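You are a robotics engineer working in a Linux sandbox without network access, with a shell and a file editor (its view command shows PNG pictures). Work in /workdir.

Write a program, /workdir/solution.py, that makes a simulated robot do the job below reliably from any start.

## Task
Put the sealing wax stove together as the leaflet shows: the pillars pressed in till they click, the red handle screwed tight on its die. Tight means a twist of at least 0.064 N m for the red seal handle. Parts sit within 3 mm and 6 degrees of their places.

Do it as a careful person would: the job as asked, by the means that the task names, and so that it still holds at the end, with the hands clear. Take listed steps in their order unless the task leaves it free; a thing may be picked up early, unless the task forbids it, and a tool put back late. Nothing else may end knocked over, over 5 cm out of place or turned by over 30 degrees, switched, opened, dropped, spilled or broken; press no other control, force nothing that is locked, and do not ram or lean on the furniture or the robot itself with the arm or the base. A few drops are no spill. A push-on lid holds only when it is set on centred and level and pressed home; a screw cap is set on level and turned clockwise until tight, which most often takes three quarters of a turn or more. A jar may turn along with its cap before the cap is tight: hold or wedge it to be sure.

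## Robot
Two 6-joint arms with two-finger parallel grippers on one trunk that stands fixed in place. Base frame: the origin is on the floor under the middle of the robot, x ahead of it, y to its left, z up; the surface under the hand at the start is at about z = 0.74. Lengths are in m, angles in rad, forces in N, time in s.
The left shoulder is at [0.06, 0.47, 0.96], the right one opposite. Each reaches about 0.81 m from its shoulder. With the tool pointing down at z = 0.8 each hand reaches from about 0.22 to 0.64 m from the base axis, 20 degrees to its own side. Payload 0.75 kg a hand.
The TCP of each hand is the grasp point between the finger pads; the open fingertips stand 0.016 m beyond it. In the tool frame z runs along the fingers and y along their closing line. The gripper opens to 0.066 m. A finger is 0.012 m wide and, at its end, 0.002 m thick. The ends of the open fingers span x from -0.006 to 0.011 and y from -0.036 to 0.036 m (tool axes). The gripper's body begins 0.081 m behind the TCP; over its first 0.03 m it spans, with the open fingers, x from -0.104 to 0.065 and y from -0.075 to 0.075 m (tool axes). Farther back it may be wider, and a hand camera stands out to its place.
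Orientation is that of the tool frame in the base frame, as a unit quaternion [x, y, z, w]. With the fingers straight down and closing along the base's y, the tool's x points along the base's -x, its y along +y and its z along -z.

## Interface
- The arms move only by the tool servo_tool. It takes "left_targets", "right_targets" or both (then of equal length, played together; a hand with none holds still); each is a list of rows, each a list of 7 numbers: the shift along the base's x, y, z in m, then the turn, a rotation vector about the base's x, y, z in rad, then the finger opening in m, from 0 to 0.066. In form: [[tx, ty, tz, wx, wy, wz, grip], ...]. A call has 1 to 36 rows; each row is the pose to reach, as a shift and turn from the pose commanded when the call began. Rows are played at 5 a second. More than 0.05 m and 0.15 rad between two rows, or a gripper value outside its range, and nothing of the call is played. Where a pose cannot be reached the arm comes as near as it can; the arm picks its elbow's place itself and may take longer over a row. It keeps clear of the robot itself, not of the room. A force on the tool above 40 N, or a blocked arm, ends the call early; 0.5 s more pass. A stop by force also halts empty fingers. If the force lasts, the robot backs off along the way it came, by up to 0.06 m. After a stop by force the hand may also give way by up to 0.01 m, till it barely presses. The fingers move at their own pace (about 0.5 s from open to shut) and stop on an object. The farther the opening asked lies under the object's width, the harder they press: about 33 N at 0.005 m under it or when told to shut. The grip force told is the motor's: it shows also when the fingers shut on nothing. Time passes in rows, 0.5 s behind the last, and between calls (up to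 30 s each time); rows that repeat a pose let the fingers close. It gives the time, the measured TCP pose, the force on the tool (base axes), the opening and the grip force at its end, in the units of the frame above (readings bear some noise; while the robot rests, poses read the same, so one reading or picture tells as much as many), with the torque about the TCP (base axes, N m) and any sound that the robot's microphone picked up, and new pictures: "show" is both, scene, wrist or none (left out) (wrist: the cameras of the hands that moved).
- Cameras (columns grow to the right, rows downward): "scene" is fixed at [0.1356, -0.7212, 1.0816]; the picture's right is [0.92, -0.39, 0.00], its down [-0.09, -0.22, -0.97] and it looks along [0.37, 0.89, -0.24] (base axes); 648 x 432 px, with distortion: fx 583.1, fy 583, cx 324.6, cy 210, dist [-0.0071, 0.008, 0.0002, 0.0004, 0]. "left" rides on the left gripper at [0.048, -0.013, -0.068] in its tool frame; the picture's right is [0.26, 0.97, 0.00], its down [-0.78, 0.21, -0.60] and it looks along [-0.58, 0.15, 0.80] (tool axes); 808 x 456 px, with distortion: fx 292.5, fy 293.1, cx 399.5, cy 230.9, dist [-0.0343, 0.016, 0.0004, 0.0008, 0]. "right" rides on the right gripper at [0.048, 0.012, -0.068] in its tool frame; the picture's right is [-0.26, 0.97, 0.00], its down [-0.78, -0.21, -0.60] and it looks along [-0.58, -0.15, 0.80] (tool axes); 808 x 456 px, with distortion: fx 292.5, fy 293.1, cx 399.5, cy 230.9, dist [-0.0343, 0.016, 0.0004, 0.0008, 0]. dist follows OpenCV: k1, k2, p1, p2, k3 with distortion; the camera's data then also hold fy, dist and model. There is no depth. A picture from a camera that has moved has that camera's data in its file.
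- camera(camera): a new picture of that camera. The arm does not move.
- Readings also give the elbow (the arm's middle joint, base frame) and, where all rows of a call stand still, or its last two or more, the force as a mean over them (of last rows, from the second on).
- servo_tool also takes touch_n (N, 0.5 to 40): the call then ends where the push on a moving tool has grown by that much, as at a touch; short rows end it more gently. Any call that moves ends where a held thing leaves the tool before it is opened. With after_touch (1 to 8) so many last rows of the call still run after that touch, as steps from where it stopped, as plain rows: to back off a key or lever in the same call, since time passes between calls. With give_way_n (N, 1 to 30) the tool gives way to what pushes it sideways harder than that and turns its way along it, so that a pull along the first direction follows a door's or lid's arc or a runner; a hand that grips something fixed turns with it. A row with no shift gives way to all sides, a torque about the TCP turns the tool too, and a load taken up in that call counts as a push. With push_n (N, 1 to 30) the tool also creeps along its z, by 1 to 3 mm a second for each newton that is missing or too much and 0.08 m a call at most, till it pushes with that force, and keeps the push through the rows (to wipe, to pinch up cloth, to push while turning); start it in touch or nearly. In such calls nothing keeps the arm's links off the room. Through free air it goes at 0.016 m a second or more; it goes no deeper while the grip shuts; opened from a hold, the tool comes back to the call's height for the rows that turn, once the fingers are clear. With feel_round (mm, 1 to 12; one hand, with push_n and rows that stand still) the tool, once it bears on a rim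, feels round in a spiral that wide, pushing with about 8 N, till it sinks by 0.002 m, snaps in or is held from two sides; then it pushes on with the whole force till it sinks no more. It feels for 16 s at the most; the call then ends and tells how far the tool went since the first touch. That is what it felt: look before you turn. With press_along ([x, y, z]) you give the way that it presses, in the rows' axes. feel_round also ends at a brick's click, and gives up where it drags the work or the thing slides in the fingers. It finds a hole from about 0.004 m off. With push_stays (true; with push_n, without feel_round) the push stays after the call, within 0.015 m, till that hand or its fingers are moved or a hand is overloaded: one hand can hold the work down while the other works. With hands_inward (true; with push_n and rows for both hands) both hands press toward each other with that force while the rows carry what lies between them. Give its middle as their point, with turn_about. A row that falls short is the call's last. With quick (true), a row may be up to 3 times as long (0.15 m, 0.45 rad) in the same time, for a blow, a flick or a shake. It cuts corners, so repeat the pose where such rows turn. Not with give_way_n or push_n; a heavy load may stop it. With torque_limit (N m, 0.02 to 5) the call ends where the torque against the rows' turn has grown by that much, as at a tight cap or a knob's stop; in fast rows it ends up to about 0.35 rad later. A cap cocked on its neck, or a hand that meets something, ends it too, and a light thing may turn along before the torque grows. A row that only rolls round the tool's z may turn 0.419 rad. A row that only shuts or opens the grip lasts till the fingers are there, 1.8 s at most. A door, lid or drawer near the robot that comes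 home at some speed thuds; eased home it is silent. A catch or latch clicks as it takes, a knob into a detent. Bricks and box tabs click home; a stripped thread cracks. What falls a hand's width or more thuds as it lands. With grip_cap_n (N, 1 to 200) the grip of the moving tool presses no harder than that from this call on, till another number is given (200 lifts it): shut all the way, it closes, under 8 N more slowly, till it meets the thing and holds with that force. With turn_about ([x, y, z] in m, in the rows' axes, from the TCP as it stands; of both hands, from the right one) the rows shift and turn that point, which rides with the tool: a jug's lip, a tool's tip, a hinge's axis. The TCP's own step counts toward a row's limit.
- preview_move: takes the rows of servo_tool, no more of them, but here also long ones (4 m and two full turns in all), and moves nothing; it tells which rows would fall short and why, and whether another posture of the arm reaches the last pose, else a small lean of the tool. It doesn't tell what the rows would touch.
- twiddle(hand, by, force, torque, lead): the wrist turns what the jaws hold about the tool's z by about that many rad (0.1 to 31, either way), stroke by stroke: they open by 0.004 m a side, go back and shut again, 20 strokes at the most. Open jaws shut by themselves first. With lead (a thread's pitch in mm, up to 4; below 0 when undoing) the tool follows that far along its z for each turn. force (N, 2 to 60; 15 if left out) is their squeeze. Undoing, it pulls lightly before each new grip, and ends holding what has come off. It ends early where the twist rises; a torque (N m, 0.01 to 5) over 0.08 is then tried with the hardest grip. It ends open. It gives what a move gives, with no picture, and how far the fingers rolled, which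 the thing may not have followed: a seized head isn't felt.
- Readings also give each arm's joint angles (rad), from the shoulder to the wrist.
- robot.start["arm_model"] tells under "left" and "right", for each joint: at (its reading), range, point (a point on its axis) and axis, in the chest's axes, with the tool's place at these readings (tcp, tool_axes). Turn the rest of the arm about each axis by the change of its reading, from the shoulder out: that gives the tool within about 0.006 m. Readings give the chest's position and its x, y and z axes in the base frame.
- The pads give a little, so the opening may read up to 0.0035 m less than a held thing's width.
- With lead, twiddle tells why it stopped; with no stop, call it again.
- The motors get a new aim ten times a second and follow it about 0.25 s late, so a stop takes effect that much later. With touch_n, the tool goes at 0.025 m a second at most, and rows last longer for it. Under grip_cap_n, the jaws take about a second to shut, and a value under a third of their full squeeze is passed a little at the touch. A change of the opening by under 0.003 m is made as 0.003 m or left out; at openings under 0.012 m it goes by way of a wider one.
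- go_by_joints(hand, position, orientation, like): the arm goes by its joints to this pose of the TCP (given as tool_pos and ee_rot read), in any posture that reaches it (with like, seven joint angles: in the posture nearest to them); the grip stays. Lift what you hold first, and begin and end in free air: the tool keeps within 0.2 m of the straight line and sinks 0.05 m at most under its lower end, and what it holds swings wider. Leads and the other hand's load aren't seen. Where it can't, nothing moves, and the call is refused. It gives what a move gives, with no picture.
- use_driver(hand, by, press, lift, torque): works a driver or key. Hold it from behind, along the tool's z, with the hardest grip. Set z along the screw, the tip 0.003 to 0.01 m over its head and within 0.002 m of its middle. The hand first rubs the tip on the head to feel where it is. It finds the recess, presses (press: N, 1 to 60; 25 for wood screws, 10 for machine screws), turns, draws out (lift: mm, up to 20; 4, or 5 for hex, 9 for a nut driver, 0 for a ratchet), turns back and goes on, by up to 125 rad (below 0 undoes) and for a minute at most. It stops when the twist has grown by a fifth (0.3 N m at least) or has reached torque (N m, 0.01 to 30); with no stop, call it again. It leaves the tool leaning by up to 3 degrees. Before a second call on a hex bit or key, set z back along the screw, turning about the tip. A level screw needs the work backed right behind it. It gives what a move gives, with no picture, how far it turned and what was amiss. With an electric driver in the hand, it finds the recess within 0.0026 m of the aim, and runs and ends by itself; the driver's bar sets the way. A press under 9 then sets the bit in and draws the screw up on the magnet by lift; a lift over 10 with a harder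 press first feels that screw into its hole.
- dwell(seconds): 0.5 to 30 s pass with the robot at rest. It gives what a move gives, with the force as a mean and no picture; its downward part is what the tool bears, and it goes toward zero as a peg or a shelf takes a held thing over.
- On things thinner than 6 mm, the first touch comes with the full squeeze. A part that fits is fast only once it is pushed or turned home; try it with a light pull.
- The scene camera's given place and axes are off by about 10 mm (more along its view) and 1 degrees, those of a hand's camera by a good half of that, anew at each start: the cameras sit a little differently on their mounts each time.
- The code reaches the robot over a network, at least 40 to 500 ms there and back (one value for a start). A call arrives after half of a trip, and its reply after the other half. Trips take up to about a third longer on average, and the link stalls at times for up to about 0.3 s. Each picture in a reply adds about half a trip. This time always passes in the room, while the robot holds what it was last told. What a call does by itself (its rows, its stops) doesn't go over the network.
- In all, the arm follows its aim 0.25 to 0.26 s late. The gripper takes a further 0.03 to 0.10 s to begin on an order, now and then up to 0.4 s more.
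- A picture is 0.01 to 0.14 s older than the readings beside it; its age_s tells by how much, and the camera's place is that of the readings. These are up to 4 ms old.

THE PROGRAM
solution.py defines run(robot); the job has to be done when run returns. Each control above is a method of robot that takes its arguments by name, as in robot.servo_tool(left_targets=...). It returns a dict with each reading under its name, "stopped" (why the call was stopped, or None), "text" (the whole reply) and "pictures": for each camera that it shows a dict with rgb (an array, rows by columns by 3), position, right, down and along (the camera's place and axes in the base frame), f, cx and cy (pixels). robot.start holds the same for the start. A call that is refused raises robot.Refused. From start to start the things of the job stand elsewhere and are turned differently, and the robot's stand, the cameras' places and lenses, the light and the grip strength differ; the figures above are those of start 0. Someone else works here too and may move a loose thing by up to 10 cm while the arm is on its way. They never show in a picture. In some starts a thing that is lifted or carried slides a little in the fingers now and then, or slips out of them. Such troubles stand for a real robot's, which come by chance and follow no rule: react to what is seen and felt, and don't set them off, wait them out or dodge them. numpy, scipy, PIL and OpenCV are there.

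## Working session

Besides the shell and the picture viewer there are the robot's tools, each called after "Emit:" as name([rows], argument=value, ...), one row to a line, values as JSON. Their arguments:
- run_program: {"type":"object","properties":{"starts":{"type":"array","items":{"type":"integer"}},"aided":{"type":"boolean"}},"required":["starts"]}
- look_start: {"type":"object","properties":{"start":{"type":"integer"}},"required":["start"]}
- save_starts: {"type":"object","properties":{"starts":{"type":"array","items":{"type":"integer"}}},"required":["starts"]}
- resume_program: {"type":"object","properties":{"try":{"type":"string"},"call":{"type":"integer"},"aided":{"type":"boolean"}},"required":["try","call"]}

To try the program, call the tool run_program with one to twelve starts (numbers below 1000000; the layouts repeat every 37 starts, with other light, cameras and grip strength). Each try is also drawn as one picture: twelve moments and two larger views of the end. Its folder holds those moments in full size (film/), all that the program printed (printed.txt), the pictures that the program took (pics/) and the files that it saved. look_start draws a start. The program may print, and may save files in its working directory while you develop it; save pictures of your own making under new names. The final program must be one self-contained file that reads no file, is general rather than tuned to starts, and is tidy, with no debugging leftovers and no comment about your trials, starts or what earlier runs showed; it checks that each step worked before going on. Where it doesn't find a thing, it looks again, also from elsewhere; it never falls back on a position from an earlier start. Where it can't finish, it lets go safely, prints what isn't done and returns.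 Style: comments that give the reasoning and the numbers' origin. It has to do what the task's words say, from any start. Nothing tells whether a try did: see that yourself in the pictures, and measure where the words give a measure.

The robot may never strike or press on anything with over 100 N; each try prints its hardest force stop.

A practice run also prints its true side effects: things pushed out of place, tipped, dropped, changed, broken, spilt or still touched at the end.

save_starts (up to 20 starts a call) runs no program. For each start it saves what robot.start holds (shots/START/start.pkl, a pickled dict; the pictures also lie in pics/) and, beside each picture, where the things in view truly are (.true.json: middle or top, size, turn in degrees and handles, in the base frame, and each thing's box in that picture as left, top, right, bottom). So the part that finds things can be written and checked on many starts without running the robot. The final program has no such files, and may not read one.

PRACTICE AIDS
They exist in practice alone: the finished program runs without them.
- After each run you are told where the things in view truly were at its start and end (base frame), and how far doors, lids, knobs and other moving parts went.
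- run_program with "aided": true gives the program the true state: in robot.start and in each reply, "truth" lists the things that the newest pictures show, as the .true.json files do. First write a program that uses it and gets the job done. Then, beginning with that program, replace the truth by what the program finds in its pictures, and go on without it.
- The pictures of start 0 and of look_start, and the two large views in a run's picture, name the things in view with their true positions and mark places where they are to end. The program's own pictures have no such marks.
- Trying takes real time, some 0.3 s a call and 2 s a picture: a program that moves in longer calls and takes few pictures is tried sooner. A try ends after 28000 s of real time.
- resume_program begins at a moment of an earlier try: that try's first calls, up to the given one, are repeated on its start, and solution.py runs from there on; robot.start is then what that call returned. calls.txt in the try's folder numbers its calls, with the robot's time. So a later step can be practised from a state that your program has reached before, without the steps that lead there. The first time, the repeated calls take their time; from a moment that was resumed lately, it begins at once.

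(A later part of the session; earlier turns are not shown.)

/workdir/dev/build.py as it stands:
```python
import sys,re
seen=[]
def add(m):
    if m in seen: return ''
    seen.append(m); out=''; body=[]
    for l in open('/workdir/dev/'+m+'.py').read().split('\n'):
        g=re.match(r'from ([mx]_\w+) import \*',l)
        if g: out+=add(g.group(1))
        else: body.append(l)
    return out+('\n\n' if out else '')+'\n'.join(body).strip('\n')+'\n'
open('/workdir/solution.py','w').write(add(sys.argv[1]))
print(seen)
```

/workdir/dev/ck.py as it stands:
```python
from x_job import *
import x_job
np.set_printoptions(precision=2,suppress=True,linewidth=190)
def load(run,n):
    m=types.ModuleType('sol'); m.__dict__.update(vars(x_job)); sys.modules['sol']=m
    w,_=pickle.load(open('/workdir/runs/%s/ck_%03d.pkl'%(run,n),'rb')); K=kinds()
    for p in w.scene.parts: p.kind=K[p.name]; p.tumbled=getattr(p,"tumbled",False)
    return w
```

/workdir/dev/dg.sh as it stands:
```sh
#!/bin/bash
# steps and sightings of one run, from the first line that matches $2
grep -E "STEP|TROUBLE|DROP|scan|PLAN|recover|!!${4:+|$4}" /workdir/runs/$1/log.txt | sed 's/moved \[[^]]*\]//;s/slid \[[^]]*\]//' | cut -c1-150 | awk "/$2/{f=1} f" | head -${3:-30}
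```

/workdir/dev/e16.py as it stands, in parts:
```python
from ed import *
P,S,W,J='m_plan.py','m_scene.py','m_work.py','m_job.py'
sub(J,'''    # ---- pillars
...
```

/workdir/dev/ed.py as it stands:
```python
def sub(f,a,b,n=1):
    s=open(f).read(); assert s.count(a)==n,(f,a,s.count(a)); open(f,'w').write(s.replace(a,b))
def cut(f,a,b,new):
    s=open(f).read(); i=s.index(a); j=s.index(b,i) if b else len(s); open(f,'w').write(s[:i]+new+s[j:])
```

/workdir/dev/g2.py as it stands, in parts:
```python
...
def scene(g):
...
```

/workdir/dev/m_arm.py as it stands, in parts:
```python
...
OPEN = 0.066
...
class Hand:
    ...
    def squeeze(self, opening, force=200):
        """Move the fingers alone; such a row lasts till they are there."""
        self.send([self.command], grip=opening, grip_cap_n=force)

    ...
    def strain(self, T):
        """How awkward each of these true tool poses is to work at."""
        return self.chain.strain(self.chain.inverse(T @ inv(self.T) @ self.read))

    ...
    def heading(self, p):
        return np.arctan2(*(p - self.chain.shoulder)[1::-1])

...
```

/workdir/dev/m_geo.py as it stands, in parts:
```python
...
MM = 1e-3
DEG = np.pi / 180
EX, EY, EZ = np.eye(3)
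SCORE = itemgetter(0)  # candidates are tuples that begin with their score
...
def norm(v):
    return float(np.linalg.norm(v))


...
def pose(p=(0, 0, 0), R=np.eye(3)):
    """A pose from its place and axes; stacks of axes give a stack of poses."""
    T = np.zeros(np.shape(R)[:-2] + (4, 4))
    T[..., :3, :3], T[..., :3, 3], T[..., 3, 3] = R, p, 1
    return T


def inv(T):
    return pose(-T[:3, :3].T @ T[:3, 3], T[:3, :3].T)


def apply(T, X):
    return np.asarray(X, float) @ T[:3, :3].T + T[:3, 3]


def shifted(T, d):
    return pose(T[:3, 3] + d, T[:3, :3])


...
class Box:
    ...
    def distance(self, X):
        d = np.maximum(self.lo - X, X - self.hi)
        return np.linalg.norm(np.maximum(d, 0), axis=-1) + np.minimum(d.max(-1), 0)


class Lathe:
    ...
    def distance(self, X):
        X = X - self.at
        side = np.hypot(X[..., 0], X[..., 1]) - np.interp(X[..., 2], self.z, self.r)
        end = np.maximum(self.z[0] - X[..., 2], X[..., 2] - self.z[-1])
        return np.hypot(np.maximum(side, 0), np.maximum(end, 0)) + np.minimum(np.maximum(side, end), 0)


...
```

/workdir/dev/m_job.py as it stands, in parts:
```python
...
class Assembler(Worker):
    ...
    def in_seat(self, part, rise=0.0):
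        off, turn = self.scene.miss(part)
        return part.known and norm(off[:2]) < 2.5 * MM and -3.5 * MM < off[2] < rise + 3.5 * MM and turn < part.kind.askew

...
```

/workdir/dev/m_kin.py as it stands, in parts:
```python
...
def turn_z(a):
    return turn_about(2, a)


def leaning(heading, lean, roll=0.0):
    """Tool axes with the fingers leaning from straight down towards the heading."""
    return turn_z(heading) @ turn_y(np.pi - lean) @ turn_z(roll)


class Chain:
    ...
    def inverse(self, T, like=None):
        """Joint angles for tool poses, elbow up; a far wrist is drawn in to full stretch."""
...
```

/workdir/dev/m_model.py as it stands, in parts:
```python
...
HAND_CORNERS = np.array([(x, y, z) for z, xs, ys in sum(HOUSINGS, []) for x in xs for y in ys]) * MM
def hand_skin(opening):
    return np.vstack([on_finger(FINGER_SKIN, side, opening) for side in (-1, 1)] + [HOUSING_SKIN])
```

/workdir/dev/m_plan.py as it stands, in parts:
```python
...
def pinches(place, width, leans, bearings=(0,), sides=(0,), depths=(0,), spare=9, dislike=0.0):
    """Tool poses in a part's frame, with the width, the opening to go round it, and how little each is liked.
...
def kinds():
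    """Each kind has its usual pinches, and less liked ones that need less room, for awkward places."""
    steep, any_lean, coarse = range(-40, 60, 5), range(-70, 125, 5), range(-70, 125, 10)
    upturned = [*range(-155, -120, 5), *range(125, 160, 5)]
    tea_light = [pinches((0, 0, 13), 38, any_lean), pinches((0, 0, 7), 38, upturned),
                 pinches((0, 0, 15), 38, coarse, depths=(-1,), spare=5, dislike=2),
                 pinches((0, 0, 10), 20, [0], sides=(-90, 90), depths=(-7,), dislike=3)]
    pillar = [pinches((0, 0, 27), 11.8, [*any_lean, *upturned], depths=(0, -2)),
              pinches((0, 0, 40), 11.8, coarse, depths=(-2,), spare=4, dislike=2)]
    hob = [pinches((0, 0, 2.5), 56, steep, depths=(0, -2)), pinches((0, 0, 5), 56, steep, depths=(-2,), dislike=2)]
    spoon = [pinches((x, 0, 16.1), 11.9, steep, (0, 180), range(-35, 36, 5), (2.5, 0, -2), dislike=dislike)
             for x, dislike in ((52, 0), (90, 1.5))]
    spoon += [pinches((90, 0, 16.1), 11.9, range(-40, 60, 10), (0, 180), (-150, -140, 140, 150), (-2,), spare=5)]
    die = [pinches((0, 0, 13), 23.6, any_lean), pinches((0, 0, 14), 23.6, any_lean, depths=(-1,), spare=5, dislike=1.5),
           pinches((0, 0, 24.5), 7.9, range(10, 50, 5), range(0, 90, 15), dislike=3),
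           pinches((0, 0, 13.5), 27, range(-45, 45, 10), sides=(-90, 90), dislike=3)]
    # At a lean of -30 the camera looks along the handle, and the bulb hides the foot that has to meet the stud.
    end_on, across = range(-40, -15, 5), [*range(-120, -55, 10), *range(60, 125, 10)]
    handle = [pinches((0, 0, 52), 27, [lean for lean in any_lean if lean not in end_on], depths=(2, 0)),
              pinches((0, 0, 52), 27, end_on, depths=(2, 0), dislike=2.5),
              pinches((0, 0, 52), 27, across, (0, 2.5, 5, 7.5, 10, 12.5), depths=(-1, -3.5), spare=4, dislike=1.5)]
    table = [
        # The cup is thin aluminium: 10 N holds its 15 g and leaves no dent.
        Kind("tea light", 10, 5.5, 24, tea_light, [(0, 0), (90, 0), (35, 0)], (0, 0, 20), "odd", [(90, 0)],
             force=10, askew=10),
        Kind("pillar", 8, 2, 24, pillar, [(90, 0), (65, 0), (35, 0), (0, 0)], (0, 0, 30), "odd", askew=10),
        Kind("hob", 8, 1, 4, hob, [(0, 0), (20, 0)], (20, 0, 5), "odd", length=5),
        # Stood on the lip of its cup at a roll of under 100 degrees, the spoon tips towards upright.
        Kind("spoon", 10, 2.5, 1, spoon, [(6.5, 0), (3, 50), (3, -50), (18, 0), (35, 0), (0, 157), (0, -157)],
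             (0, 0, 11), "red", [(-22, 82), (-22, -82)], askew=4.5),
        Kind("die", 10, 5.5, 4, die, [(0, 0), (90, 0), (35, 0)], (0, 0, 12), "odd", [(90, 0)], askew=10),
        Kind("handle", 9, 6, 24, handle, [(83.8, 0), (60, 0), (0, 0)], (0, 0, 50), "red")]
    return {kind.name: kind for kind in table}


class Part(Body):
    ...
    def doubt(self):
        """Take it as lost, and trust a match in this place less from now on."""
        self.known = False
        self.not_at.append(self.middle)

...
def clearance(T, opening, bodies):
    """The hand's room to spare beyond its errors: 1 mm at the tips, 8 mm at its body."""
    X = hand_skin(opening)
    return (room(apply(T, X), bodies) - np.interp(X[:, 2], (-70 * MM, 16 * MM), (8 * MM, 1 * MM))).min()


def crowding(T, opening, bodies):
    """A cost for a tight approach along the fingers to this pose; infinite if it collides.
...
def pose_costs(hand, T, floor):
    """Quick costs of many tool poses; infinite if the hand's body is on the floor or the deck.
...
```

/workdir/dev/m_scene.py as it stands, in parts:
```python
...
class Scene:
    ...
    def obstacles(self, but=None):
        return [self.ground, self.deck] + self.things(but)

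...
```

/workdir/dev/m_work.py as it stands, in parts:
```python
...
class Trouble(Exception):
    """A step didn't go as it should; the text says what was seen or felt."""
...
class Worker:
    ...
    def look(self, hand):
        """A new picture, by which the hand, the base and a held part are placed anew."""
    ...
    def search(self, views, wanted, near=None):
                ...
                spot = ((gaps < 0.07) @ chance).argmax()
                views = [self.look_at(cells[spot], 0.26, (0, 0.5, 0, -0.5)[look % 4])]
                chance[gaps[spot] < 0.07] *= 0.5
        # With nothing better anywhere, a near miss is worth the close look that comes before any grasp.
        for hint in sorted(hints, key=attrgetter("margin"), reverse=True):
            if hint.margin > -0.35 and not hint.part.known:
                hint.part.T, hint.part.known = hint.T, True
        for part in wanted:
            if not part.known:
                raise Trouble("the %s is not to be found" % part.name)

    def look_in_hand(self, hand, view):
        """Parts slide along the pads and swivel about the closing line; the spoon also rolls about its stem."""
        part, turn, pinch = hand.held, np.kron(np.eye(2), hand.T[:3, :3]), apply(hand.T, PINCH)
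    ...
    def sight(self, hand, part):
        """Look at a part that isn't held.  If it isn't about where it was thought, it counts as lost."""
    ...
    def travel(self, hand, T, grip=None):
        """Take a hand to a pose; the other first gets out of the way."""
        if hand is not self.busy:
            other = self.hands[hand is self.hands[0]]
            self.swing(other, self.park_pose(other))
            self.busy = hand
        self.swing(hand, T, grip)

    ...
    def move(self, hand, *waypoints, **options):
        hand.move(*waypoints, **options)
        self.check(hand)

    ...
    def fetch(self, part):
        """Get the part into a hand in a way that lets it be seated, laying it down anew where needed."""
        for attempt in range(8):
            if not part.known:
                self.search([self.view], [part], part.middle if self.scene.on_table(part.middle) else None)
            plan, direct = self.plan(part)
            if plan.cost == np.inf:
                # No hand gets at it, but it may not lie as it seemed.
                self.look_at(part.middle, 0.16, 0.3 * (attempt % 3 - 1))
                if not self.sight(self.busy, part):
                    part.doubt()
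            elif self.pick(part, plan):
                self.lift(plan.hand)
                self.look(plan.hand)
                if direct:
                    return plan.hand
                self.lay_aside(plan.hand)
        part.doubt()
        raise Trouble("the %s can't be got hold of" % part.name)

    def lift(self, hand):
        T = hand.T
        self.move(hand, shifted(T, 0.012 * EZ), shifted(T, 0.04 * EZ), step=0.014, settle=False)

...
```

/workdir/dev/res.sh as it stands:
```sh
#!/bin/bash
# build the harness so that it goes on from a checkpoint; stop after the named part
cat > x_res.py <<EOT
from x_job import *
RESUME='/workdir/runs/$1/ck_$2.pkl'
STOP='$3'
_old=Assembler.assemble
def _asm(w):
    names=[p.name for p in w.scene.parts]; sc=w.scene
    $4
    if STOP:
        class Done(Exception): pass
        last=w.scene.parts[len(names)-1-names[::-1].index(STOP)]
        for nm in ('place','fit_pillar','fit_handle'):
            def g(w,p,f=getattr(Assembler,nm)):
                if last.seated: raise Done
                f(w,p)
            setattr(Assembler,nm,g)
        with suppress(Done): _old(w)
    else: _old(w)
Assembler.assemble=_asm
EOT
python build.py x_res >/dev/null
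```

Emit:
resume_program(try="025_start32", call=224, aided=true)

```text
start 32: the program ran to its end; ended at 438 s after 44 calls; force stops 0; side effects: none; picture: runs/031_start32/film.png
truly, at the start (base frame, m): tea light middle [0.38, 0.016, 0.757], turned -163.0 degrees; copper hob plate middle [0.365, 0.14, 0.761], turned -90.0 degrees; wax melting spoon middle [0.37, -0.163, 0.758], turned -43.0 degrees; square brass seal die middle [0.536, -0.25, 0.76], turned -134.0 degrees; brass pillar middle [0.425, 0.24, 0.78], turned 90.0 degrees; brass pillar middle [0.425, 0.3, 0.78], turned 90.0 degrees; brass pillar middle [0.495, 0.24, 0.78], turned 90.0 degrees; brass pillar middle [0.495, 0.3, 0.78], turned 90.0 degrees; red seal handle middle [0.622, -0.039, 0.757], turned 4.0 degrees; wax project board middle [0.455, 0.05, 0.75], turned -90.0 degrees; walnut stove base middle [0.505, 0.03, 0.784], turned -90.0 degrees
truly, at the end (base frame, m): tea light middle [0.504, 0.081, 0.765], turned 60.0 degrees; copper hob plate middle [0.504, 0.081, 0.812], turned -90.0 degrees; wax melting spoon middle [0.504, 0.035, 0.814], turned -90.0 degrees; square brass seal die middle [0.536, -0.25, 0.76], turned -134.0 degrees; brass pillar middle [0.525, 0.102, 0.787], turned 32.0 degrees; brass pillar middle [0.483, 0.102, 0.787], turned 76.0 degrees; brass pillar middle [0.525, 0.06, 0.787], turned 76.0 degrees; brass pillar middle [0.483, 0.06, 0.787], turned 90.0 degrees; red seal handle middle [0.622, -0.035, 0.757], turned 56.0 degrees; wax project board middle [0.455, 0.05, 0.75], turned -90.0 degrees
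['die', 'handle']
```

```bash
cd /workdir/dev; ./dg.sh 031_start32 STEP 40 "sight|held"
```

```text
224 --- STEP spoon t 322.8
226 scan 6.2s spoon 1.33  d0.25 [-93. -47.  13.]
228 scan 2.6s spoon 1.65 OK d0.18 [-93. -51.  17.]
228 PLAN spoon right 11.6 aside lean 149 side -8 spare 5
231    sight spoon True 0.71  at [-87. -96.  10.] t147 true [-86. -95.  10.] t157 y-83.0
233    sight spoon True 0.66  at [-87. -95.   9.] t145 true [-86. -95.  10.] t157 y-83.0
235    sight spoon True 0.77  at [-87. -96.   9.] t145 true [-86. -95.  10.] t157 y-83.0
238    held 0.81  miss [ -96.8 -102.     4. ] 145.1 true [-85. -95.  50.] t157 y-83.0
240    held 0.85  miss [-196.7 -199.2  -22.6] 91.1 true [-157. -159.   53.] t93 y-32.0
244    sight spoon True 0.46  at [-153. -177.   12.] t88 true [-152. -178.    7.] t14 y-18.0
244 PLAN spoon !! none
247    sight spoon False 0.20  at [-153. -177.   12.] t88 true [-151. -176.    7.] t6 y-20.0
247 scan 16.4s spoon 1.40 OK d0.16 [-193. -160.    6.]
247 PLAN spoon right 1.7 direct lean 40 side 1 spare 9
249    sight spoon True 0.57  at [-153. -175.    7.] t7 true [-151. -176.    7.] t6 y-20.0
251    sight spoon True 0.67  at [-151. -175.    8.] t6 true [-151. -176.    7.] t6 y-20.0
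253    sight spoon True 0.61  at [-151. -175.    8.] t6 true [-151. -176.    7.] t6 y-20.0
256    held 0.77  miss [-194.6 -211.7  -14.7] 70.5 true [-152. -176.   46.] t8 y-20.0
258    held 0.70  miss [ 0.   0.4 34.3] 2.2 true [ -1.   6. 101.] t7 y-90.0
260    held 0.71  miss [ 1.4 -1.2 16. ] 0.4 true [-0.  5. 83.] t5 y-90.0
262    held 0.69  miss [-0.  -1.2  4.8] 0.5 true [-1.  4. 72.] t5 y-90.0
266    sight spoon True 0.65  at [-1.  5. 68.] t0 miss [-0.1 -1.6  0.6] 0.5 true [-1.  5. 67.] t0 y-90.0
```

```bash
cd /workdir/dev; grep -E "^(4[0-9]|5[0-9]) +(sight|held|TROUB|grip)" ../runs/029_start36/log.txt | sed 's/slid \[[^]]*\]//' | cut -c1-170 | head -9; grep -E "^(17[5-9]|180) " ../runs/030_start36/log.txt | cut -c1-170
```

```text
41    held 0.76  miss [ 0.5 -0.5  6. ] 0.4 true [-0. 50. 25.] t179 y-79.0
42 grip l t89 off [ 0.4  0.4  0.2 -0.2  0.1  0.1] F [3.2, -1.9, -2.7] g47.5 q [-0.7  0.7  1.8  0.1 -0.5 -0.1]
44    sight tea light True 0.50 moved [ 2.1 -0.2  5.7  1.5 12.8  0. ] at [ 1. 50. 25.] t13 miss [-1.9  0.4  6.3] 12.9 true [ 1. 50. 18.] t180 y-79.0
47    sight tea light True 0.77 moved [ 2.2 -1.2 -1.9 -1.4 -1.6  0. ] at [ 2. 49. 16.] t2 miss [ 2.4 -1.4 -2. ] 2.1 true [ 1. 50. 18.] t180 y-79.0
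47 TROUBLE the tea light doesn't sit in its place
48 grip l t96 off [-0.1  0.1  0.   0.1 -0.1  0. ] F [9.6, -8.4, -1.3] g66.0 q [-0.7  0.8  1.1 -0.1  1.1  0.4]
53    sight tea light True 0.78 moved [-0.8  0.4  1.   2.  -0.3  0.1] at [ 1. 50. 17.] t2 miss [ 1.8  0.1 -1.2] 2.0 true [ 1. 50. 18.] t180 y-79.0
55    sight tea light True 0.84 moved [-0.2 -0.3  1.8 -0.7  1.6 -0. ] at [ 1. 49. 19.] t0 miss [ 0.8 -0.3  0. ] 0.2 true [ 1. 50. 18.] t180 y-79.0
57    sight tea light True 0.80 moved [ 0.3 -0.1 -0.3 -0.3 -0.  -0. ] at [ 1. 49. 19.] t0 miss [ 0.8 -0.3  0. ] 0.3 true [ 1. 50. 18.] t180 y-79.0
175 move l t262 off [-0.7 -0.9  0.   0.1 -0.  -0.3] F [-2.8, 1.2, 1.9] g29.7 q [-0.7  0.7  1.8 -0.6 -0.4  0.4]
176 look 38/0.53 inn [-0.1 -0.1  0.   0.1 -0.1 -0.1] base 754/0.68 [ 0.4  0.1  0.4 -0.1]
176    sight pillar True 0.80 moved [ 0.3 -0.3  0.1  0.5  1.2  0. ] at [22. 71. 41.] t180 true [21. 71. 40.] t180 y135.0
177 grip l t264 off [ 0.4  0.5 -0.3 -0.2  0.3  0.4] F [-5.2, 4.3, -0.6] g10.6 q [-0.7  0.7  1.8 -0.6 -0.4  0.4]
178 move l t265 off [ 0.5 -0.4  0.  -0.1 -0.2  0. ] F [8.0, -6.3, -9.5] g10.6 q [-0.7  0.6  1.8 -0.7 -0.3  0.5]
179 look 37/0.72 inn [ 0.1  0.2  0.   0.  -0.   0. ] base 454/0.79 [ 0.7  0.4  0.5 -0.2]
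179    held 0.78 slid [ 0.3  0.  -0.  -0.1 -0.5  0.6] miss [-0.2 -1.1 99.8] 179.3 true [21. 70. 80.] t180 y136.0
180    !! thud stopped in row 26 (left hand): the held thing left the tool; the commanded pose is now the measured one 
180 move l t280 off [ 0.2  0.7 -1.1  0.2  0.2  0.2] F [0.3, 0.8, -0.2] g0.0 q [-0.1  0.5  2.1 -0.7  0.9 -0.7]
180 TROUBLE the pillar slipped out of the fingers
180 --- recover
```

```bash
cd /workdir/dev; cat > e17.py <<'E'
from ed import *
P,S,W,J='m_plan.py','m_scene.py','m_work.py','m_job.py'
sub(J,"norm(off[:2]) < 2.5 * MM and -3.5","norm(off[:2]) < 3.5 * MM and -3.5")
sub(P,"(0, 157), (0, -157)","(0, 146), (0, -146)")
sub(P,"(-150, -140, 140, 150)","(-145, -135, 135, 145)")
sub(P,'''pinches((0, 0, 15), 38, coarse, depths=(-1,), spare=5, dislike=2),''','''pinches((0, 0, 16), 38, coarse, depths=(-1,), spare=5, dislike=2),
                 pinches((0, 0, 4), 38, upturned, depths=(-1,), spare=5, dislike=2),''')
sub(W,'''            if not part.known:
                raise Trouble("the %s is not to be found" % part.name)
''','''            if not part.known:
                # Seen nowhere else, it may after all be where it was doubted.
                part.not_at = []
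                raise Trouble("the %s is not to be found" % part.name)
''')
sub(W,'''                if not self.sight(self.busy, part):
                    part.doubt()
''','''                if not self.sight(self.busy, part):
                    part.doubt()
                elif attempt:
                    self.rake(part)
''')
sub(W,'''    def lift(self, hand):''','''    def rake(self, part):
        """Roll a part that no hand gets round towards the robot, under the sloping side of the shut fingers.

        They rise as they draw back: pressing on its near side would squirt it away again.
        """
        key, bodies, options = apply(part.T, part.kind.key), self.scene.obstacles(part), []
        top, fingers = apply(part.T, part.kind.points)[:, 2].max(), hand_skin(0)
        for hand, lean, beyond in product(self.hands, np.arange(0, 70, 5) * DEG, (0.015, 0.025)):
            R, ahead = leaning(hand.heading(key), lean), beyond * turn_z(hand.heading(key)) @ EX
            above = pose((key + ahead) * (1, 1, 0) + (top + 3 * MM) * EZ - R @ FINGERTIP, R)
            T = above
            while part.distance(apply(T, fingers)).min() > 0 and clearance(T, 0, bodies) > 2 * MM:
                T = shifted(T, -1 * MM * EZ)
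            cost = pose_costs(hand, T[None], self.scene.floor)[0] + crowding(T, 0, bodies) - 100 * beyond
            options.append((cost, hand, above, T, ahead))
        cost, hand, above, T, ahead = min(options, key=SCORE)
        if cost < np.inf:
            self.travel(hand, shifted(above, 0.01 * EZ), 0)
            self.look(hand)
            self.move(hand, shifted(T, -2 * MM * EZ), step=0.004, free=False)
            self.move(hand, shifted(above, -2 * ahead), shifted(above, 0.03 * EZ - 3 * ahead), step=0.008, settle=False)
            hand.squeeze(OPEN)
            self.sight(hand, part)

    def lift(self, hand):''')
sub(P,'''BRUSH = ''','''FINGERTIP = np.array([7.5, 0, 16]) * MM  # the corner that is lowest when the hand leans
BRUSH = ''')
E
python e17.py;  ./res.sh 025_start25 317 handle
```

```text
(no output)
```

Emit:
resume_program(try="025_start25", call=317, aided=true)

```text
start 25: the program ran to its end; ended at 1519 s after 523 calls; force stops 0; side effects: none; picture: runs/032_start25/film.png
truly, at the start (base frame, m): tea light middle [0.458, 0.374, 0.757], turned -32.0 degrees; copper hob plate middle [0.365, 0.14, 0.761], turned -90.0 degrees; wax melting spoon middle [0.341, -0.107, 0.754], turned 23.0 degrees; square brass seal die middle [0.438, -0.262, 0.76], turned -87.0 degrees; brass pillar middle [0.425, 0.24, 0.78], turned 90.0 degrees; brass pillar middle [0.425, 0.3, 0.78], turned 90.0 degrees; brass pillar middle [0.495, 0.24, 0.78], turned 90.0 degrees; brass pillar middle [0.495, 0.3, 0.78], turned 90.0 degrees; red seal handle middle [0.624, -0.076, 0.757], turned 50.0 degrees; wax project board middle [0.455, 0.05, 0.75], turned -90.0 degrees; walnut stove base middle [0.505, 0.03, 0.784], turned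 -90.0 degrees
truly, at the end (base frame, m): wax melting spoon middle [0.503, 0.036, 0.814], turned -90.0 degrees; square brass seal die middle [0.479, -0.039, 0.768], turned -90.0 degrees; brass pillar middle [0.482, 0.102, 0.787], turned 100.0 degrees; red seal handle middle [0.717, -0.095, 0.752], turned 10.0 degrees; wax project board middle [0.455, 0.05, 0.75], turned -90.0 degrees
Mishap: the handle can't be got hold of
Mishap: the handle can't be got hold of
Mishap: the handle can't be got hold of
Mishap: the handle is not to be found
Mishap: the handle can't be got hold of
Mishap: the handle can't be got hold of
Mishap: the handle can't be got hold of
Mishap: the handle is not to be found
['handle']
```

```bash
cd /workdir/dev; ./dg.sh 032_start25 STEP 24 "sight"
```

```text
317 --- STEP handle t 487.6
317 PLAN handle !! none
320    sight handle True 0.72  at [ 214. -124.    4.] t82 true [ 212. -125.    5.] t82 y10.0
320 PLAN handle !! none
323    sight handle True 0.73  at [ 214. -125.    4.] t82 true [ 212. -125.    5.] t82 y10.0
323 PLAN handle !! none
326    sight handle True 0.74  at [ 214. -124.    5.] t83 true [ 212. -125.    5.] t82 y10.0
326 PLAN handle !! none
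329    sight handle True 0.73  at [ 214. -124.    4.] t82 true [ 212. -125.    5.] t82 y10.0
329 PLAN handle !! none
332    sight handle True 0.71  at [ 213. -125.    4.] t82 true [ 212. -125.    5.] t82 y10.0
332 PLAN handle !! none
335    sight handle True 0.74  at [ 214. -125.    4.] t82 true [ 212. -125.    5.] t82 y10.0
335 PLAN handle !! none
338    sight handle True 0.75  at [ 214. -124.    4.] t82 true [ 212. -125.    5.] t82 y10.0
338 PLAN handle !! none
341    sight handle True 0.71  at [ 214. -125.    4.] t82 true [ 212. -125.    5.] t82 y10.0
341 TROUBLE the handle can't be got hold of
341 --- recover
346    sight hob True 0.80  at [-2. 52. 64.] t0 miss [-0.1  0.9 -0.1] 0.2 true [-2. 51. 65.] t0 y-89.0
347    sight spoon True 0.75  at [-1.  7. 67.] t1 miss [ 0.4  1.5 -0.2] 0.6 true [-2.  6. 67.] t0 y-90.0
348    sight die True 0.77  at [-24. -69.  18.] t1 miss [ 1.3  0.1 -3.3] 0.8 true [-26. -69.  21.] t0 y-90.0
348 --- STEP handle t 533.6
348 scan 0.9s handle 0.92  d0.36 [ 211. -124.    5.]
```

```bash
cd /workdir/dev; grep -c "def rake" m_work.py; cat > h1.py <<'E'
from ck import *
w=load('025_start25',317); sc=w.scene; part=sc.handle; hand=w.hands[1]; bodies=sc.obstacles(part)
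key=apply(part.T,part.kind.key); top=apply(part.T,part.kind.points)[:,2].max(); fingers=hand_skin(0)
print(key,top,sc.floor)
for lean,beyond in product(np.arange(50,80,5)*DEG,(0.008,0.015)):
    R,ahead=leaning(hand.heading(key),lean),beyond*turn_z(hand.heading(key))@EX
    T=above=pose((key+ahead)*(1,1,0)+(top+3*MM)*EZ-R@FINGERTIP,R)
    while part.distance(apply(T,fingers)).min()>0 and clearance(T,0,bodies)>2*MM: T=shifted(T,-MM*EZ)
    q=hand.chain.inverse(T@inv(hand.T)@hand.read)
    print('%.0f %.0f'%(lean/DEG,beyond/MM),'down %.0f'%((above-T)[2,3]/MM),'bend %.2f'%(q[2]-hand.chain.crank),q,'zc %.0f'%(((T[2,:3]@HAND_CORNERS.T+T[2,3]).min()-sc.floor)/MM),'clear %.1f'%(clearance(T,0,bodies)/MM),pose_costs(hand,T[None],sc.floor),hand.strain(T))
print(hand.chain.limits.T)
E
python h1.py
```

```text
1
[ 0.73 -0.11  0.75] 0.7670105499731945 0.7436126652179719
50 8 down 7 bend 0.00 [ 0.47  1.45  0.2   0.13  0.64 -0.01] zc 34 clear 10.2 [inf] inf
50 15 down 11 bend 0.00 [ 0.47  1.46  0.2   0.13  0.64 -0.01] zc 30 clear 2.4 [inf] inf
55 8 down 7 bend 0.36 [ 0.47  1.3   0.55  0.23  0.36 -0.11] zc 26 clear 11.0 [inf] inf
55 15 down 10 bend 0.17 [ 0.47  1.4   0.37  0.18  0.44 -0.07] zc 23 clear 3.7 [inf] inf
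60 8 down 6 bend 0.50 [ 0.47  1.26  0.7   0.46  0.18 -0.36] zc 18 clear 10.3 [inf] inf
60 15 down 8 bend 0.39 [ 0.47  1.31  0.59  0.36  0.23 -0.25] zc 16 clear 5.4 [inf] inf
65 8 down 6 bend 0.59 [ 0.47  1.25  0.78 -1.57 -0.08  1.67] zc 9 clear 1.5 [inf] inf
65 15 down 7 bend 0.50 [ 0.47  1.29  0.7   1.08  0.09 -0.97] zc 8 clear 3.5 [inf] inf
70 8 down 0 bend 0.66 [ 0.47  1.23  0.85 -0.52 -0.16  0.62] zc 6 clear -0.8 [inf] inf
70 15 down 0 bend 0.58 [ 0.47  1.27  0.78 -0.67 -0.13  0.77] zc 6 clear 0.7 [inf] inf
75 8 down 0 bend 0.69 [ 0.47  1.25  0.88 -0.29 -0.29  0.39] zc -4 clear -8.8 [inf] inf
75 15 down 0 bend 0.62 [ 0.47  1.28  0.81 -0.33 -0.25  0.43] zc -4 clear -8.8 [inf] inf
[[-3.05 -1.82  0.03 -3.05 -1.83 -3.05]
 [ 3.05  1.22  3.11  3.05  2.2   3.05]]
```

```bash
cd /workdir/dev; cat > e18.py <<'E'
from ed import *
P,S,W,J='m_plan.py','m_scene.py','m_work.py','m_job.py'
cut(W,"    def rake(self, part):","    def lift(self, hand):","")
sub(W,'''                elif attempt:
                    self.rake(part)
''','')
sub(P,'''FINGERTIP = np.array([7.5, 0, 16]) * MM  # the corner that is lowest when the hand leans
''','')
sub(J,"-3.5 * MM < off[2] < rise","off[2] < rise")
E
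python e18.py; ./res.sh 025_start36 011 "tea light" "sc.tea_light.turn_over(); sc.tea_light.handled=sc.tea_light.tumbled=True"
```

```text
(no output)
```

Emit:
resume_program(try="025_start36", call=11, aided=true)

```text
start 36: the program ran to its end; ended at 337 s after 113 calls; force stops 0; side effects: none; picture: runs/033_start36/film.png
truly, at the start (base frame, m): tea light middle [0.328, 0.337, 0.757], turned 140.0 degrees; copper hob plate middle [0.365, 0.14, 0.761], turned -90.0 degrees; wax melting spoon middle [0.393, -0.157, 0.758], turned -105.0 degrees; square brass seal die middle [0.493, -0.095, 0.76], turned 96.0 degrees; brass pillar middle [0.425, 0.24, 0.78], turned 90.0 degrees; brass pillar middle [0.425, 0.3, 0.78], turned 90.0 degrees; brass pillar middle [0.495, 0.24, 0.78], turned 90.0 degrees; brass pillar middle [0.495, 0.3, 0.78], turned 90.0 degrees; red seal handle middle [0.454, -0.259, 0.759], turned 135.0 degrees; wax project board middle [0.455, 0.05, 0.75], turned -90.0 degrees; walnut stove base middle [0.505, 0.03, 0.784], turned -90.0 degrees
truly, at the end (base frame, m): tea light middle [0.505, 0.08, 0.765], turned 10.0 degrees; copper hob plate middle [0.365, 0.14, 0.761], turned -90.0 degrees; wax melting spoon middle [0.393, -0.157, 0.758], turned -105.0 degrees; square brass seal die middle [0.493, -0.095, 0.76], turned 96.0 degrees; brass pillar middle [0.425, 0.24, 0.78], turned 90.0 degrees; brass pillar middle [0.425, 0.3, 0.78], turned 90.0 degrees; brass pillar middle [0.495, 0.24, 0.78], turned 90.0 degrees; brass pillar middle [0.495, 0.3, 0.78], turned 90.0 degrees; red seal handle middle [0.45, -0.263, 0.759], turned -153.0 degrees; wax project board middle [0.455, 0.05, 0.75], turned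 -90.0 degrees
Mishap: the tea light stands upside down
Mishap: the tea light can't be got hold of
['pillar', 'pillar', 'pillar', 'pillar', 'hob', 'spoon', 'die', 'handle']
```

```bash
cd /workdir/dev; ./dg.sh 033_start36 STEP 14; grep sight ../runs/033_start36/log.txt | tail -1; python build.py x_job
```

```text
11 --- STEP tea light t 22.5
11 PLAN tea light left 2.5 aside lean 145 side 1 spare 9
26 PLAN tea light left 2.9 direct lean 55 side -0 spare 9
52 TROUBLE the tea light stands upside down
52 --- recover
56 --- STEP tea light t 102.4
56 PLAN tea light left 13.0 aside lean 150 side -1 spare 5
58 PLAN tea light !! none
61 PLAN tea light !! none
64 PLAN tea light !! none
67 PLAN tea light left 11.3 aside lean 145 side 0 spare 5
70 PLAN tea light !! none
73 PLAN tea light !! none
76 PLAN tea light left 11.6 aside lean 130 side -0 spare 5
122    sight tea light True 0.69 moved [ 0.1  0.3  0.1  2.5  2.3 -0. ] at [-0. 51. 18.] t4 miss [-0.4  0.7  0.1] 3.4 true [-0. 50. 18.] t0 y10.0
['x_job', 'm_job', 'm_work', 'm_scene', 'm_plan', 'm_find', 'm_arm', 'm_kin', 'm_fit', 'm_model', 'm_view', 'm_geo']
```

Emit:
run_program(starts=[62,99,104,106,110,107], aided=true)

```text
start 62: the program ran to its end; ended at 1215 s after 755 calls; force stops 0; side effects: none; picture: runs/034_start62/film.png
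truly, at the start (base frame, m): tea light middle [0.458, 0.374, 0.757], turned -32.0 degrees; copper hob plate middle [0.365, 0.14, 0.761], turned -90.0 degrees; wax melting spoon middle [0.341, -0.107, 0.754], turned 23.0 degrees; square brass seal die middle [0.438, -0.262, 0.76], turned -87.0 degrees; brass pillar middle [0.425, 0.24, 0.78], turned 90.0 degrees; brass pillar middle [0.425, 0.3, 0.78], turned 90.0 degrees; brass pillar middle [0.495, 0.24, 0.78], turned 90.0 degrees; brass pillar middle [0.495, 0.3, 0.78], turned 90.0 degrees; red seal handle middle [0.624, -0.076, 0.757], turned 50.0 degrees; wax project board middle [0.455, 0.05, 0.75], turned -90.0 degrees; walnut stove base middle [0.505, 0.03, 0.784], turned -90.0 degrees
truly, at the end (base frame, m): tea light middle [0.505, 0.08, 0.765], turned -66.0 degrees; copper hob plate middle [0.504, 0.08, 0.812], turned -90.0 degrees; wax melting spoon middle [0.503, 0.035, 0.814], turned -90.0 degrees; square brass seal die middle [0.479, -0.04, 0.768], turned -90.0 degrees; brass pillar middle [0.525, 0.102, 0.787], turned 76.0 degrees; brass pillar middle [0.483, 0.101, 0.787], turned 75.0 degrees; brass pillar middle [0.525, 0.06, 0.787], turned 75.0 degrees; brass pillar middle [0.483, 0.059, 0.787], turned 75.0 degrees; red seal handle middle [0.718, -0.096, 0.752], turned 8.0 degrees; wax project board middle [0.455, 0.05, 0.75], turned -90.0 degrees
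Mishap: the handle can't be got hold of
Mishap: the handle can't be got hold of
Mishap: the handle can't be got hold of
Mishap: the handle can't be got hold of
Mishap: the handle is not to be found
Mishap: the handle can't be got hold of
Mishap: the handle can't be got hold of
Mishap: the handle can't be got hold of
Not done: handle.

start 99: the program ran to its end; ended at 1253 s after 700 calls; force stops 0; side effects: none; picture: runs/034_start99/film.png
truly, at the start (base frame, m): tea light middle [0.458, 0.374, 0.757], turned -32.0 degrees; copper hob plate middle [0.365, 0.14, 0.761], turned -90.0 degrees; wax melting spoon middle [0.341, -0.107, 0.754], turned 23.0 degrees; square brass seal die middle [0.438, -0.262, 0.76], turned -87.0 degrees; brass pillar middle [0.425, 0.24, 0.78], turned 90.0 degrees; brass pillar middle [0.425, 0.3, 0.78], turned 90.0 degrees; brass pillar middle [0.495, 0.24, 0.78], turned 90.0 degrees; brass pillar middle [0.495, 0.3, 0.78], turned 90.0 degrees; red seal handle middle [0.624, -0.076, 0.757], turned 50.0 degrees; wax project board middle [0.455, 0.05, 0.75], turned -90.0 degrees; walnut stove base middle [0.505, 0.03, 0.784], turned -90.0 degrees; wax stove leaflet middle [0.795, 0.089, 0.873], turned -80.0 degrees
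truly, at the end (base frame, m): tea light middle [0.503, 0.081, 0.765], turned -67.0 degrees; copper hob plate middle [0.503, 0.081, 0.812], turned -90.0 degrees; wax melting spoon middle [0.505, 0.036, 0.814], turned -90.0 degrees; square brass seal die middle [0.48, -0.039, 0.768], turned -88.0 degrees; brass pillar middle [0.483, 0.102, 0.787], turned 75.0 degrees; brass pillar middle [0.525, 0.06, 0.787], turned 91.0 degrees; brass pillar middle [0.483, 0.06, 0.787], turned 114.0 degrees; red seal handle middle [0.716, -0.094, 0.752], turned 9.0 degrees; wax project board middle [0.455, 0.05, 0.75], turned -90.0 degrees
Mishap: the pillar slipped out of the fingers
Mishap: the pillar slipped out of the fingers
Mishap: the handle can't be got hold of
Mishap: the handle can't be got hold of
Mishap: the handle can't be got hold of
Mishap: the handle is not to be found
Mishap: the handle can't be got hold of
Mishap: the handle can't be got hold of
Mishap: the handle can't be got hold of
Mishap: the handle is not to be found
Not done: handle.

start 104: the program ran to its end; ended at 563 s after 316 calls; force stops 0; side effects: none; picture: runs/034_start104/film.png
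truly, at the start (base frame, m): tea light middle [0.492, 0.351, 0.757], turned -52.0 degrees; copper hob plate middle [0.365, 0.14, 0.761], turned -90.0 degrees; wax melting spoon middle [0.506, -0.281, 0.754], turned 175.0 degrees; square brass seal die middle [0.446, -0.177, 0.76], turned -31.0 degrees; brass pillar middle [0.425, 0.24, 0.78], turned 90.0 degrees; brass pillar middle [0.425, 0.3, 0.78], turned 90.0 degrees; brass pillar middle [0.495, 0.24, 0.78], turned 90.0 degrees; brass pillar middle [0.495, 0.3, 0.78], turned 90.0 degrees; red seal handle middle [0.623, -0.103, 0.757], turned 2.0 degrees; walnut stove base middle [0.505, 0.03, 0.784], turned -90.0 degrees; wax project board middle [0.455, 0.05, 0.75], turned -90.0 degrees
truly, at the end (base frame, m): tea light middle [0.504, 0.08, 0.765], turned -28.0 degrees; copper hob plate middle [0.505, 0.081, 0.812], turned -90.0 degrees; wax melting spoon middle [0.504, 0.035, 0.814], turned -90.0 degrees; square brass seal die middle [0.48, -0.039, 0.768], turned -93.0 degrees; brass pillar middle [0.526, 0.102, 0.787], turned 90.0 degrees; brass pillar middle [0.484, 0.102, 0.787], turned 75.0 degrees; brass pillar middle [0.526, 0.06, 0.787], turned 74.0 degrees; brass pillar middle [0.484, 0.06, 0.787], turned 60.0 degrees; red seal handle middle [0.48, -0.039, 0.807], turned -103.0 degrees; wax project board middle [0.455, 0.05, 0.75], turned -90.0 degrees
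The stove is assembled.

start 106: the program ran to its end; ended at 547 s after 314 calls; force stops 0; side effects: none; picture: runs/034_start106/film.png
truly, at the start (base frame, m): tea light middle [0.38, 0.016, 0.757], turned -163.0 degrees; copper hob plate middle [0.365, 0.14, 0.761], turned -90.0 degrees; wax melting spoon middle [0.37, -0.163, 0.758], turned -43.0 degrees; square brass seal die middle [0.536, -0.25, 0.76], turned -134.0 degrees; brass pillar middle [0.425, 0.24, 0.78], turned 90.0 degrees; brass pillar middle [0.425, 0.3, 0.78], turned 90.0 degrees; brass pillar middle [0.495, 0.24, 0.78], turned 90.0 degrees; brass pillar middle [0.495, 0.3, 0.78], turned 90.0 degrees; red seal handle middle [0.622, -0.039, 0.757], turned 4.0 degrees; wax project board middle [0.455, 0.05, 0.75], turned -90.0 degrees; walnut stove base middle [0.505, 0.03, 0.784], turned -90.0 degrees; wax stove leaflet middle [0.76, 0.054, 0.873], turned -91.0 degrees
truly, at the end (base frame, m): tea light middle [0.503, 0.08, 0.765], turned -162.0 degrees; copper hob plate middle [0.501, 0.08, 0.812], turned -90.0 degrees; wax melting spoon middle [0.502, 0.035, 0.814], turned -90.0 degrees; square brass seal die middle [0.476, -0.04, 0.768], turned 176.0 degrees; brass pillar middle [0.523, 0.101, 0.787], turned 44.0 degrees; brass pillar middle [0.481, 0.101, 0.787], turned 63.0 degrees; brass pillar middle [0.523, 0.059, 0.787], turned 72.0 degrees; brass pillar middle [0.481, 0.059, 0.787], turned 90.0 degrees; red seal handle middle [0.476, -0.04, 0.807], turned -85.0 degrees; wax project board middle [0.455, 0.05, 0.75], turned -90.0 degrees
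The stove is assembled.

start 110: the program ran to its end; ended at 611 s after 321 calls; force stops 0; side effects: none; picture: runs/034_start110/film.png
truly, at the start (base frame, m): tea light middle [0.328, 0.337, 0.757], turned 140.0 degrees; copper hob plate middle [0.365, 0.14, 0.761], turned -90.0 degrees; wax melting spoon middle [0.393, -0.157, 0.758], turned -105.0 degrees; square brass seal die middle [0.493, -0.095, 0.76], turned 96.0 degrees; brass pillar middle [0.425, 0.24, 0.78], turned 90.0 degrees; brass pillar middle [0.425, 0.3, 0.78], turned 90.0 degrees; brass pillar middle [0.495, 0.24, 0.78], turned 90.0 degrees; brass pillar middle [0.495, 0.3, 0.78], turned 90.0 degrees; red seal handle middle [0.454, -0.259, 0.759], turned 135.0 degrees; wax project board middle [0.455, 0.05, 0.75], turned -90.0 degrees; walnut stove base middle [0.505, 0.03, 0.784], turned -90.0 degrees; wax stove leaflet middle [0.764, -0.04, 0.873], turned -97.0 degrees
truly, at the end (base frame, m): tea light middle [0.503, 0.08, 0.765], turned 126.0 degrees; copper hob plate middle [0.502, 0.081, 0.812], turned -90.0 degrees; wax melting spoon middle [0.502, 0.036, 0.814], turned -90.0 degrees; square brass seal die middle [0.478, -0.04, 0.768], turned -3.0 degrees; brass pillar middle [0.524, 0.101, 0.787], turned 60.0 degrees; brass pillar middle [0.482, 0.101, 0.787], turned 75.0 degrees; brass pillar middle [0.524, 0.059, 0.787], turned 75.0 degrees; brass pillar middle [0.482, 0.059, 0.787], turned 60.0 degrees; red seal handle middle [0.478, -0.04, 0.807], turned -116.0 degrees; wax project board middle [0.455, 0.05, 0.75], turned -90.0 degrees
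The stove is assembled.

start 107: the program ran to its end; ended at 893 s after 515 calls; force stops 0; side effects: none; picture: runs/034_start107/film.png
truly, at the start (base frame, m): tea light middle [0.429, 0.07, 0.757], turned -135.0 degrees; copper hob plate middle [0.465, 0.19, 0.761], turned -90.0 degrees; wax melting spoon middle [0.565, -0.099, 0.754], turned 116.0 degrees; square brass seal die middle [0.478, -0.081, 0.76], turned 11.0 degrees; brass pillar middle [0.525, 0.29, 0.78], turned 90.0 degrees; brass pillar middle [0.525, 0.35, 0.78], turned 90.0 degrees; brass pillar middle [0.595, 0.29, 0.78], turned 90.0 degrees; brass pillar middle [0.595, 0.35, 0.78], turned 90.0 degrees; red seal handle middle [0.69, -0.213, 0.759], turned 37.0 degrees; wax project board middle [0.555, 0.1, 0.75], turned -90.0 degrees; walnut stove base middle [0.605, 0.08, 0.784], turned -90.0 degrees
truly, at the end (base frame, m): tea light middle [0.604, 0.131, 0.765], turned -134.0 degrees; copper hob plate middle [0.604, 0.13, 0.812], turned -91.0 degrees; wax melting spoon middle [0.604, 0.084, 0.814], turned -90.0 degrees; square brass seal die middle [0.579, 0.01, 0.768], turned 87.0 degrees; brass pillar middle [0.626, 0.151, 0.787], turned 90.0 degrees; brass pillar middle [0.584, 0.151, 0.787], turned 75.0 degrees; brass pillar middle [0.625, 0.109, 0.787], turned 75.0 degrees; brass pillar middle [0.583, 0.109, 0.787], turned 74.0 degrees; red seal handle middle [0.579, 0.01, 0.807], turned -150.0 degrees; wax project board middle [0.555, 0.1, 0.75], turned -90.0 degrees
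Mishap: the spoon can't be set as it sits in the fingers
The stove is assembled.
```

```bash
cd /workdir/dev; python - <<'E'
import pickle,numpy as np
for d in ('022_start25','025_start25','034_start62','034_start99'):
  b,rec=pickle.load(open('/workdir/runs/%s/log.pkl'%d,'rb')); T=0; last=None; seq=[]
  for n,r in enumerate(rec[:200]):
    T=r[2].get('time',T)
    if r[2].get('pictures'):
      for t in r[2].get('truth') or []:
        if 'red seal' in t['name']: seq.append((n,round(T,1),t['centre'],t['yaw'],t['tilt']))
  k=next(i for i,s in enumerate(seq) if s[2][0]>.65)
  print(d,'before',seq[k-1],'after',seq[k],seq[k+1][1:])
  print('   distinct before',sorted({(tuple(s[2]),s[3],s[4]) for s in seq[:k]}))
  h=np.array(seq[0][2]); print('   hand dist',[(n,round(rec[n][2]['time']),round(float(min(np.linalg.norm(np.array(rec[n][2][a+'_tool_pos'])-h) for a in ('left','right'))),2),rec[n][2].get('heard')) for n in range(seq[k-1][0]-3,seq[k][0]+1) if 'time' in rec[n][2] and rec[n][0]!='camera'][:12])
E
```

```text
022_start25 before (38, 68.7, [0.624, -0.076, 0.757], 48.0, 75) after (40, 71.2, [0.716, -0.096, 0.752], 8.0, 82) (73.7, [0.716, -0.096, 0.752], 8.0, 82)
   distinct before [((0.624, -0.076, 0.757), 48.0, 75), ((0.624, -0.076, 0.757), 49.0, 75), ((0.624, -0.076, 0.757), 50.0, 75)]
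   hand dist [(35, 66, 0.2, None), (37, 69, 0.19, None), (39, 71, 0.19, None)]
025_start25 before (52, 82.3, [0.624, -0.076, 0.757], 47.0, 75) after (54, 84.9, [0.717, -0.095, 0.752], 10.0, 82) (87.5, [0.717, -0.095, 0.752], 10.0, 82)
   distinct before [((0.624, -0.076, 0.757), 47.0, 75), ((0.624, -0.076, 0.757), 49.0, 75), ((0.624, -0.076, 0.757), 50.0, 75)]
   hand dist [(49, 80, 0.17, None), (51, 82, 0.17, None), (53, 85, 0.17, None)]
034_start62 before (41, 56.1, [0.638, -0.087, 0.753], -29.0, 84) after (43, 58.9, [0.718, -0.096, 0.752], 8.0, 82) (60.9, [0.718, -0.096, 0.752], 8.0, 82)
   distinct before [((0.624, -0.076, 0.757), 48.0, 75), ((0.624, -0.076, 0.757), 49.0, 75), ((0.624, -0.076, 0.757), 50.0, 75), ((0.638, -0.087, 0.753), -29.0, 84)]
   hand dist [(39, 55, 0.34, None), (40, 56, 0.35, None), (42, 59, 0.18, None)]
034_start99 before (36, 57.1, [0.624, -0.076, 0.757], 49.0, 75) after (42, 64.3, [0.716, -0.094, 0.752], 9.0, 82) (77.1, [0.716, -0.094, 0.752], 9.0, 82)
   distinct before [((0.624, -0.076, 0.757), 49.0, 75), ((0.624, -0.076, 0.757), 50.0, 75)]
   hand dist [(33, 55, 0.35, None), (35, 57, 0.34, None), (37, 58, 0.34, None), (38, 60, 0.35, None), (39, 61, 0.35, None), (40, 62, 0.36, None), (41, 64, 0.25, None)]
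```

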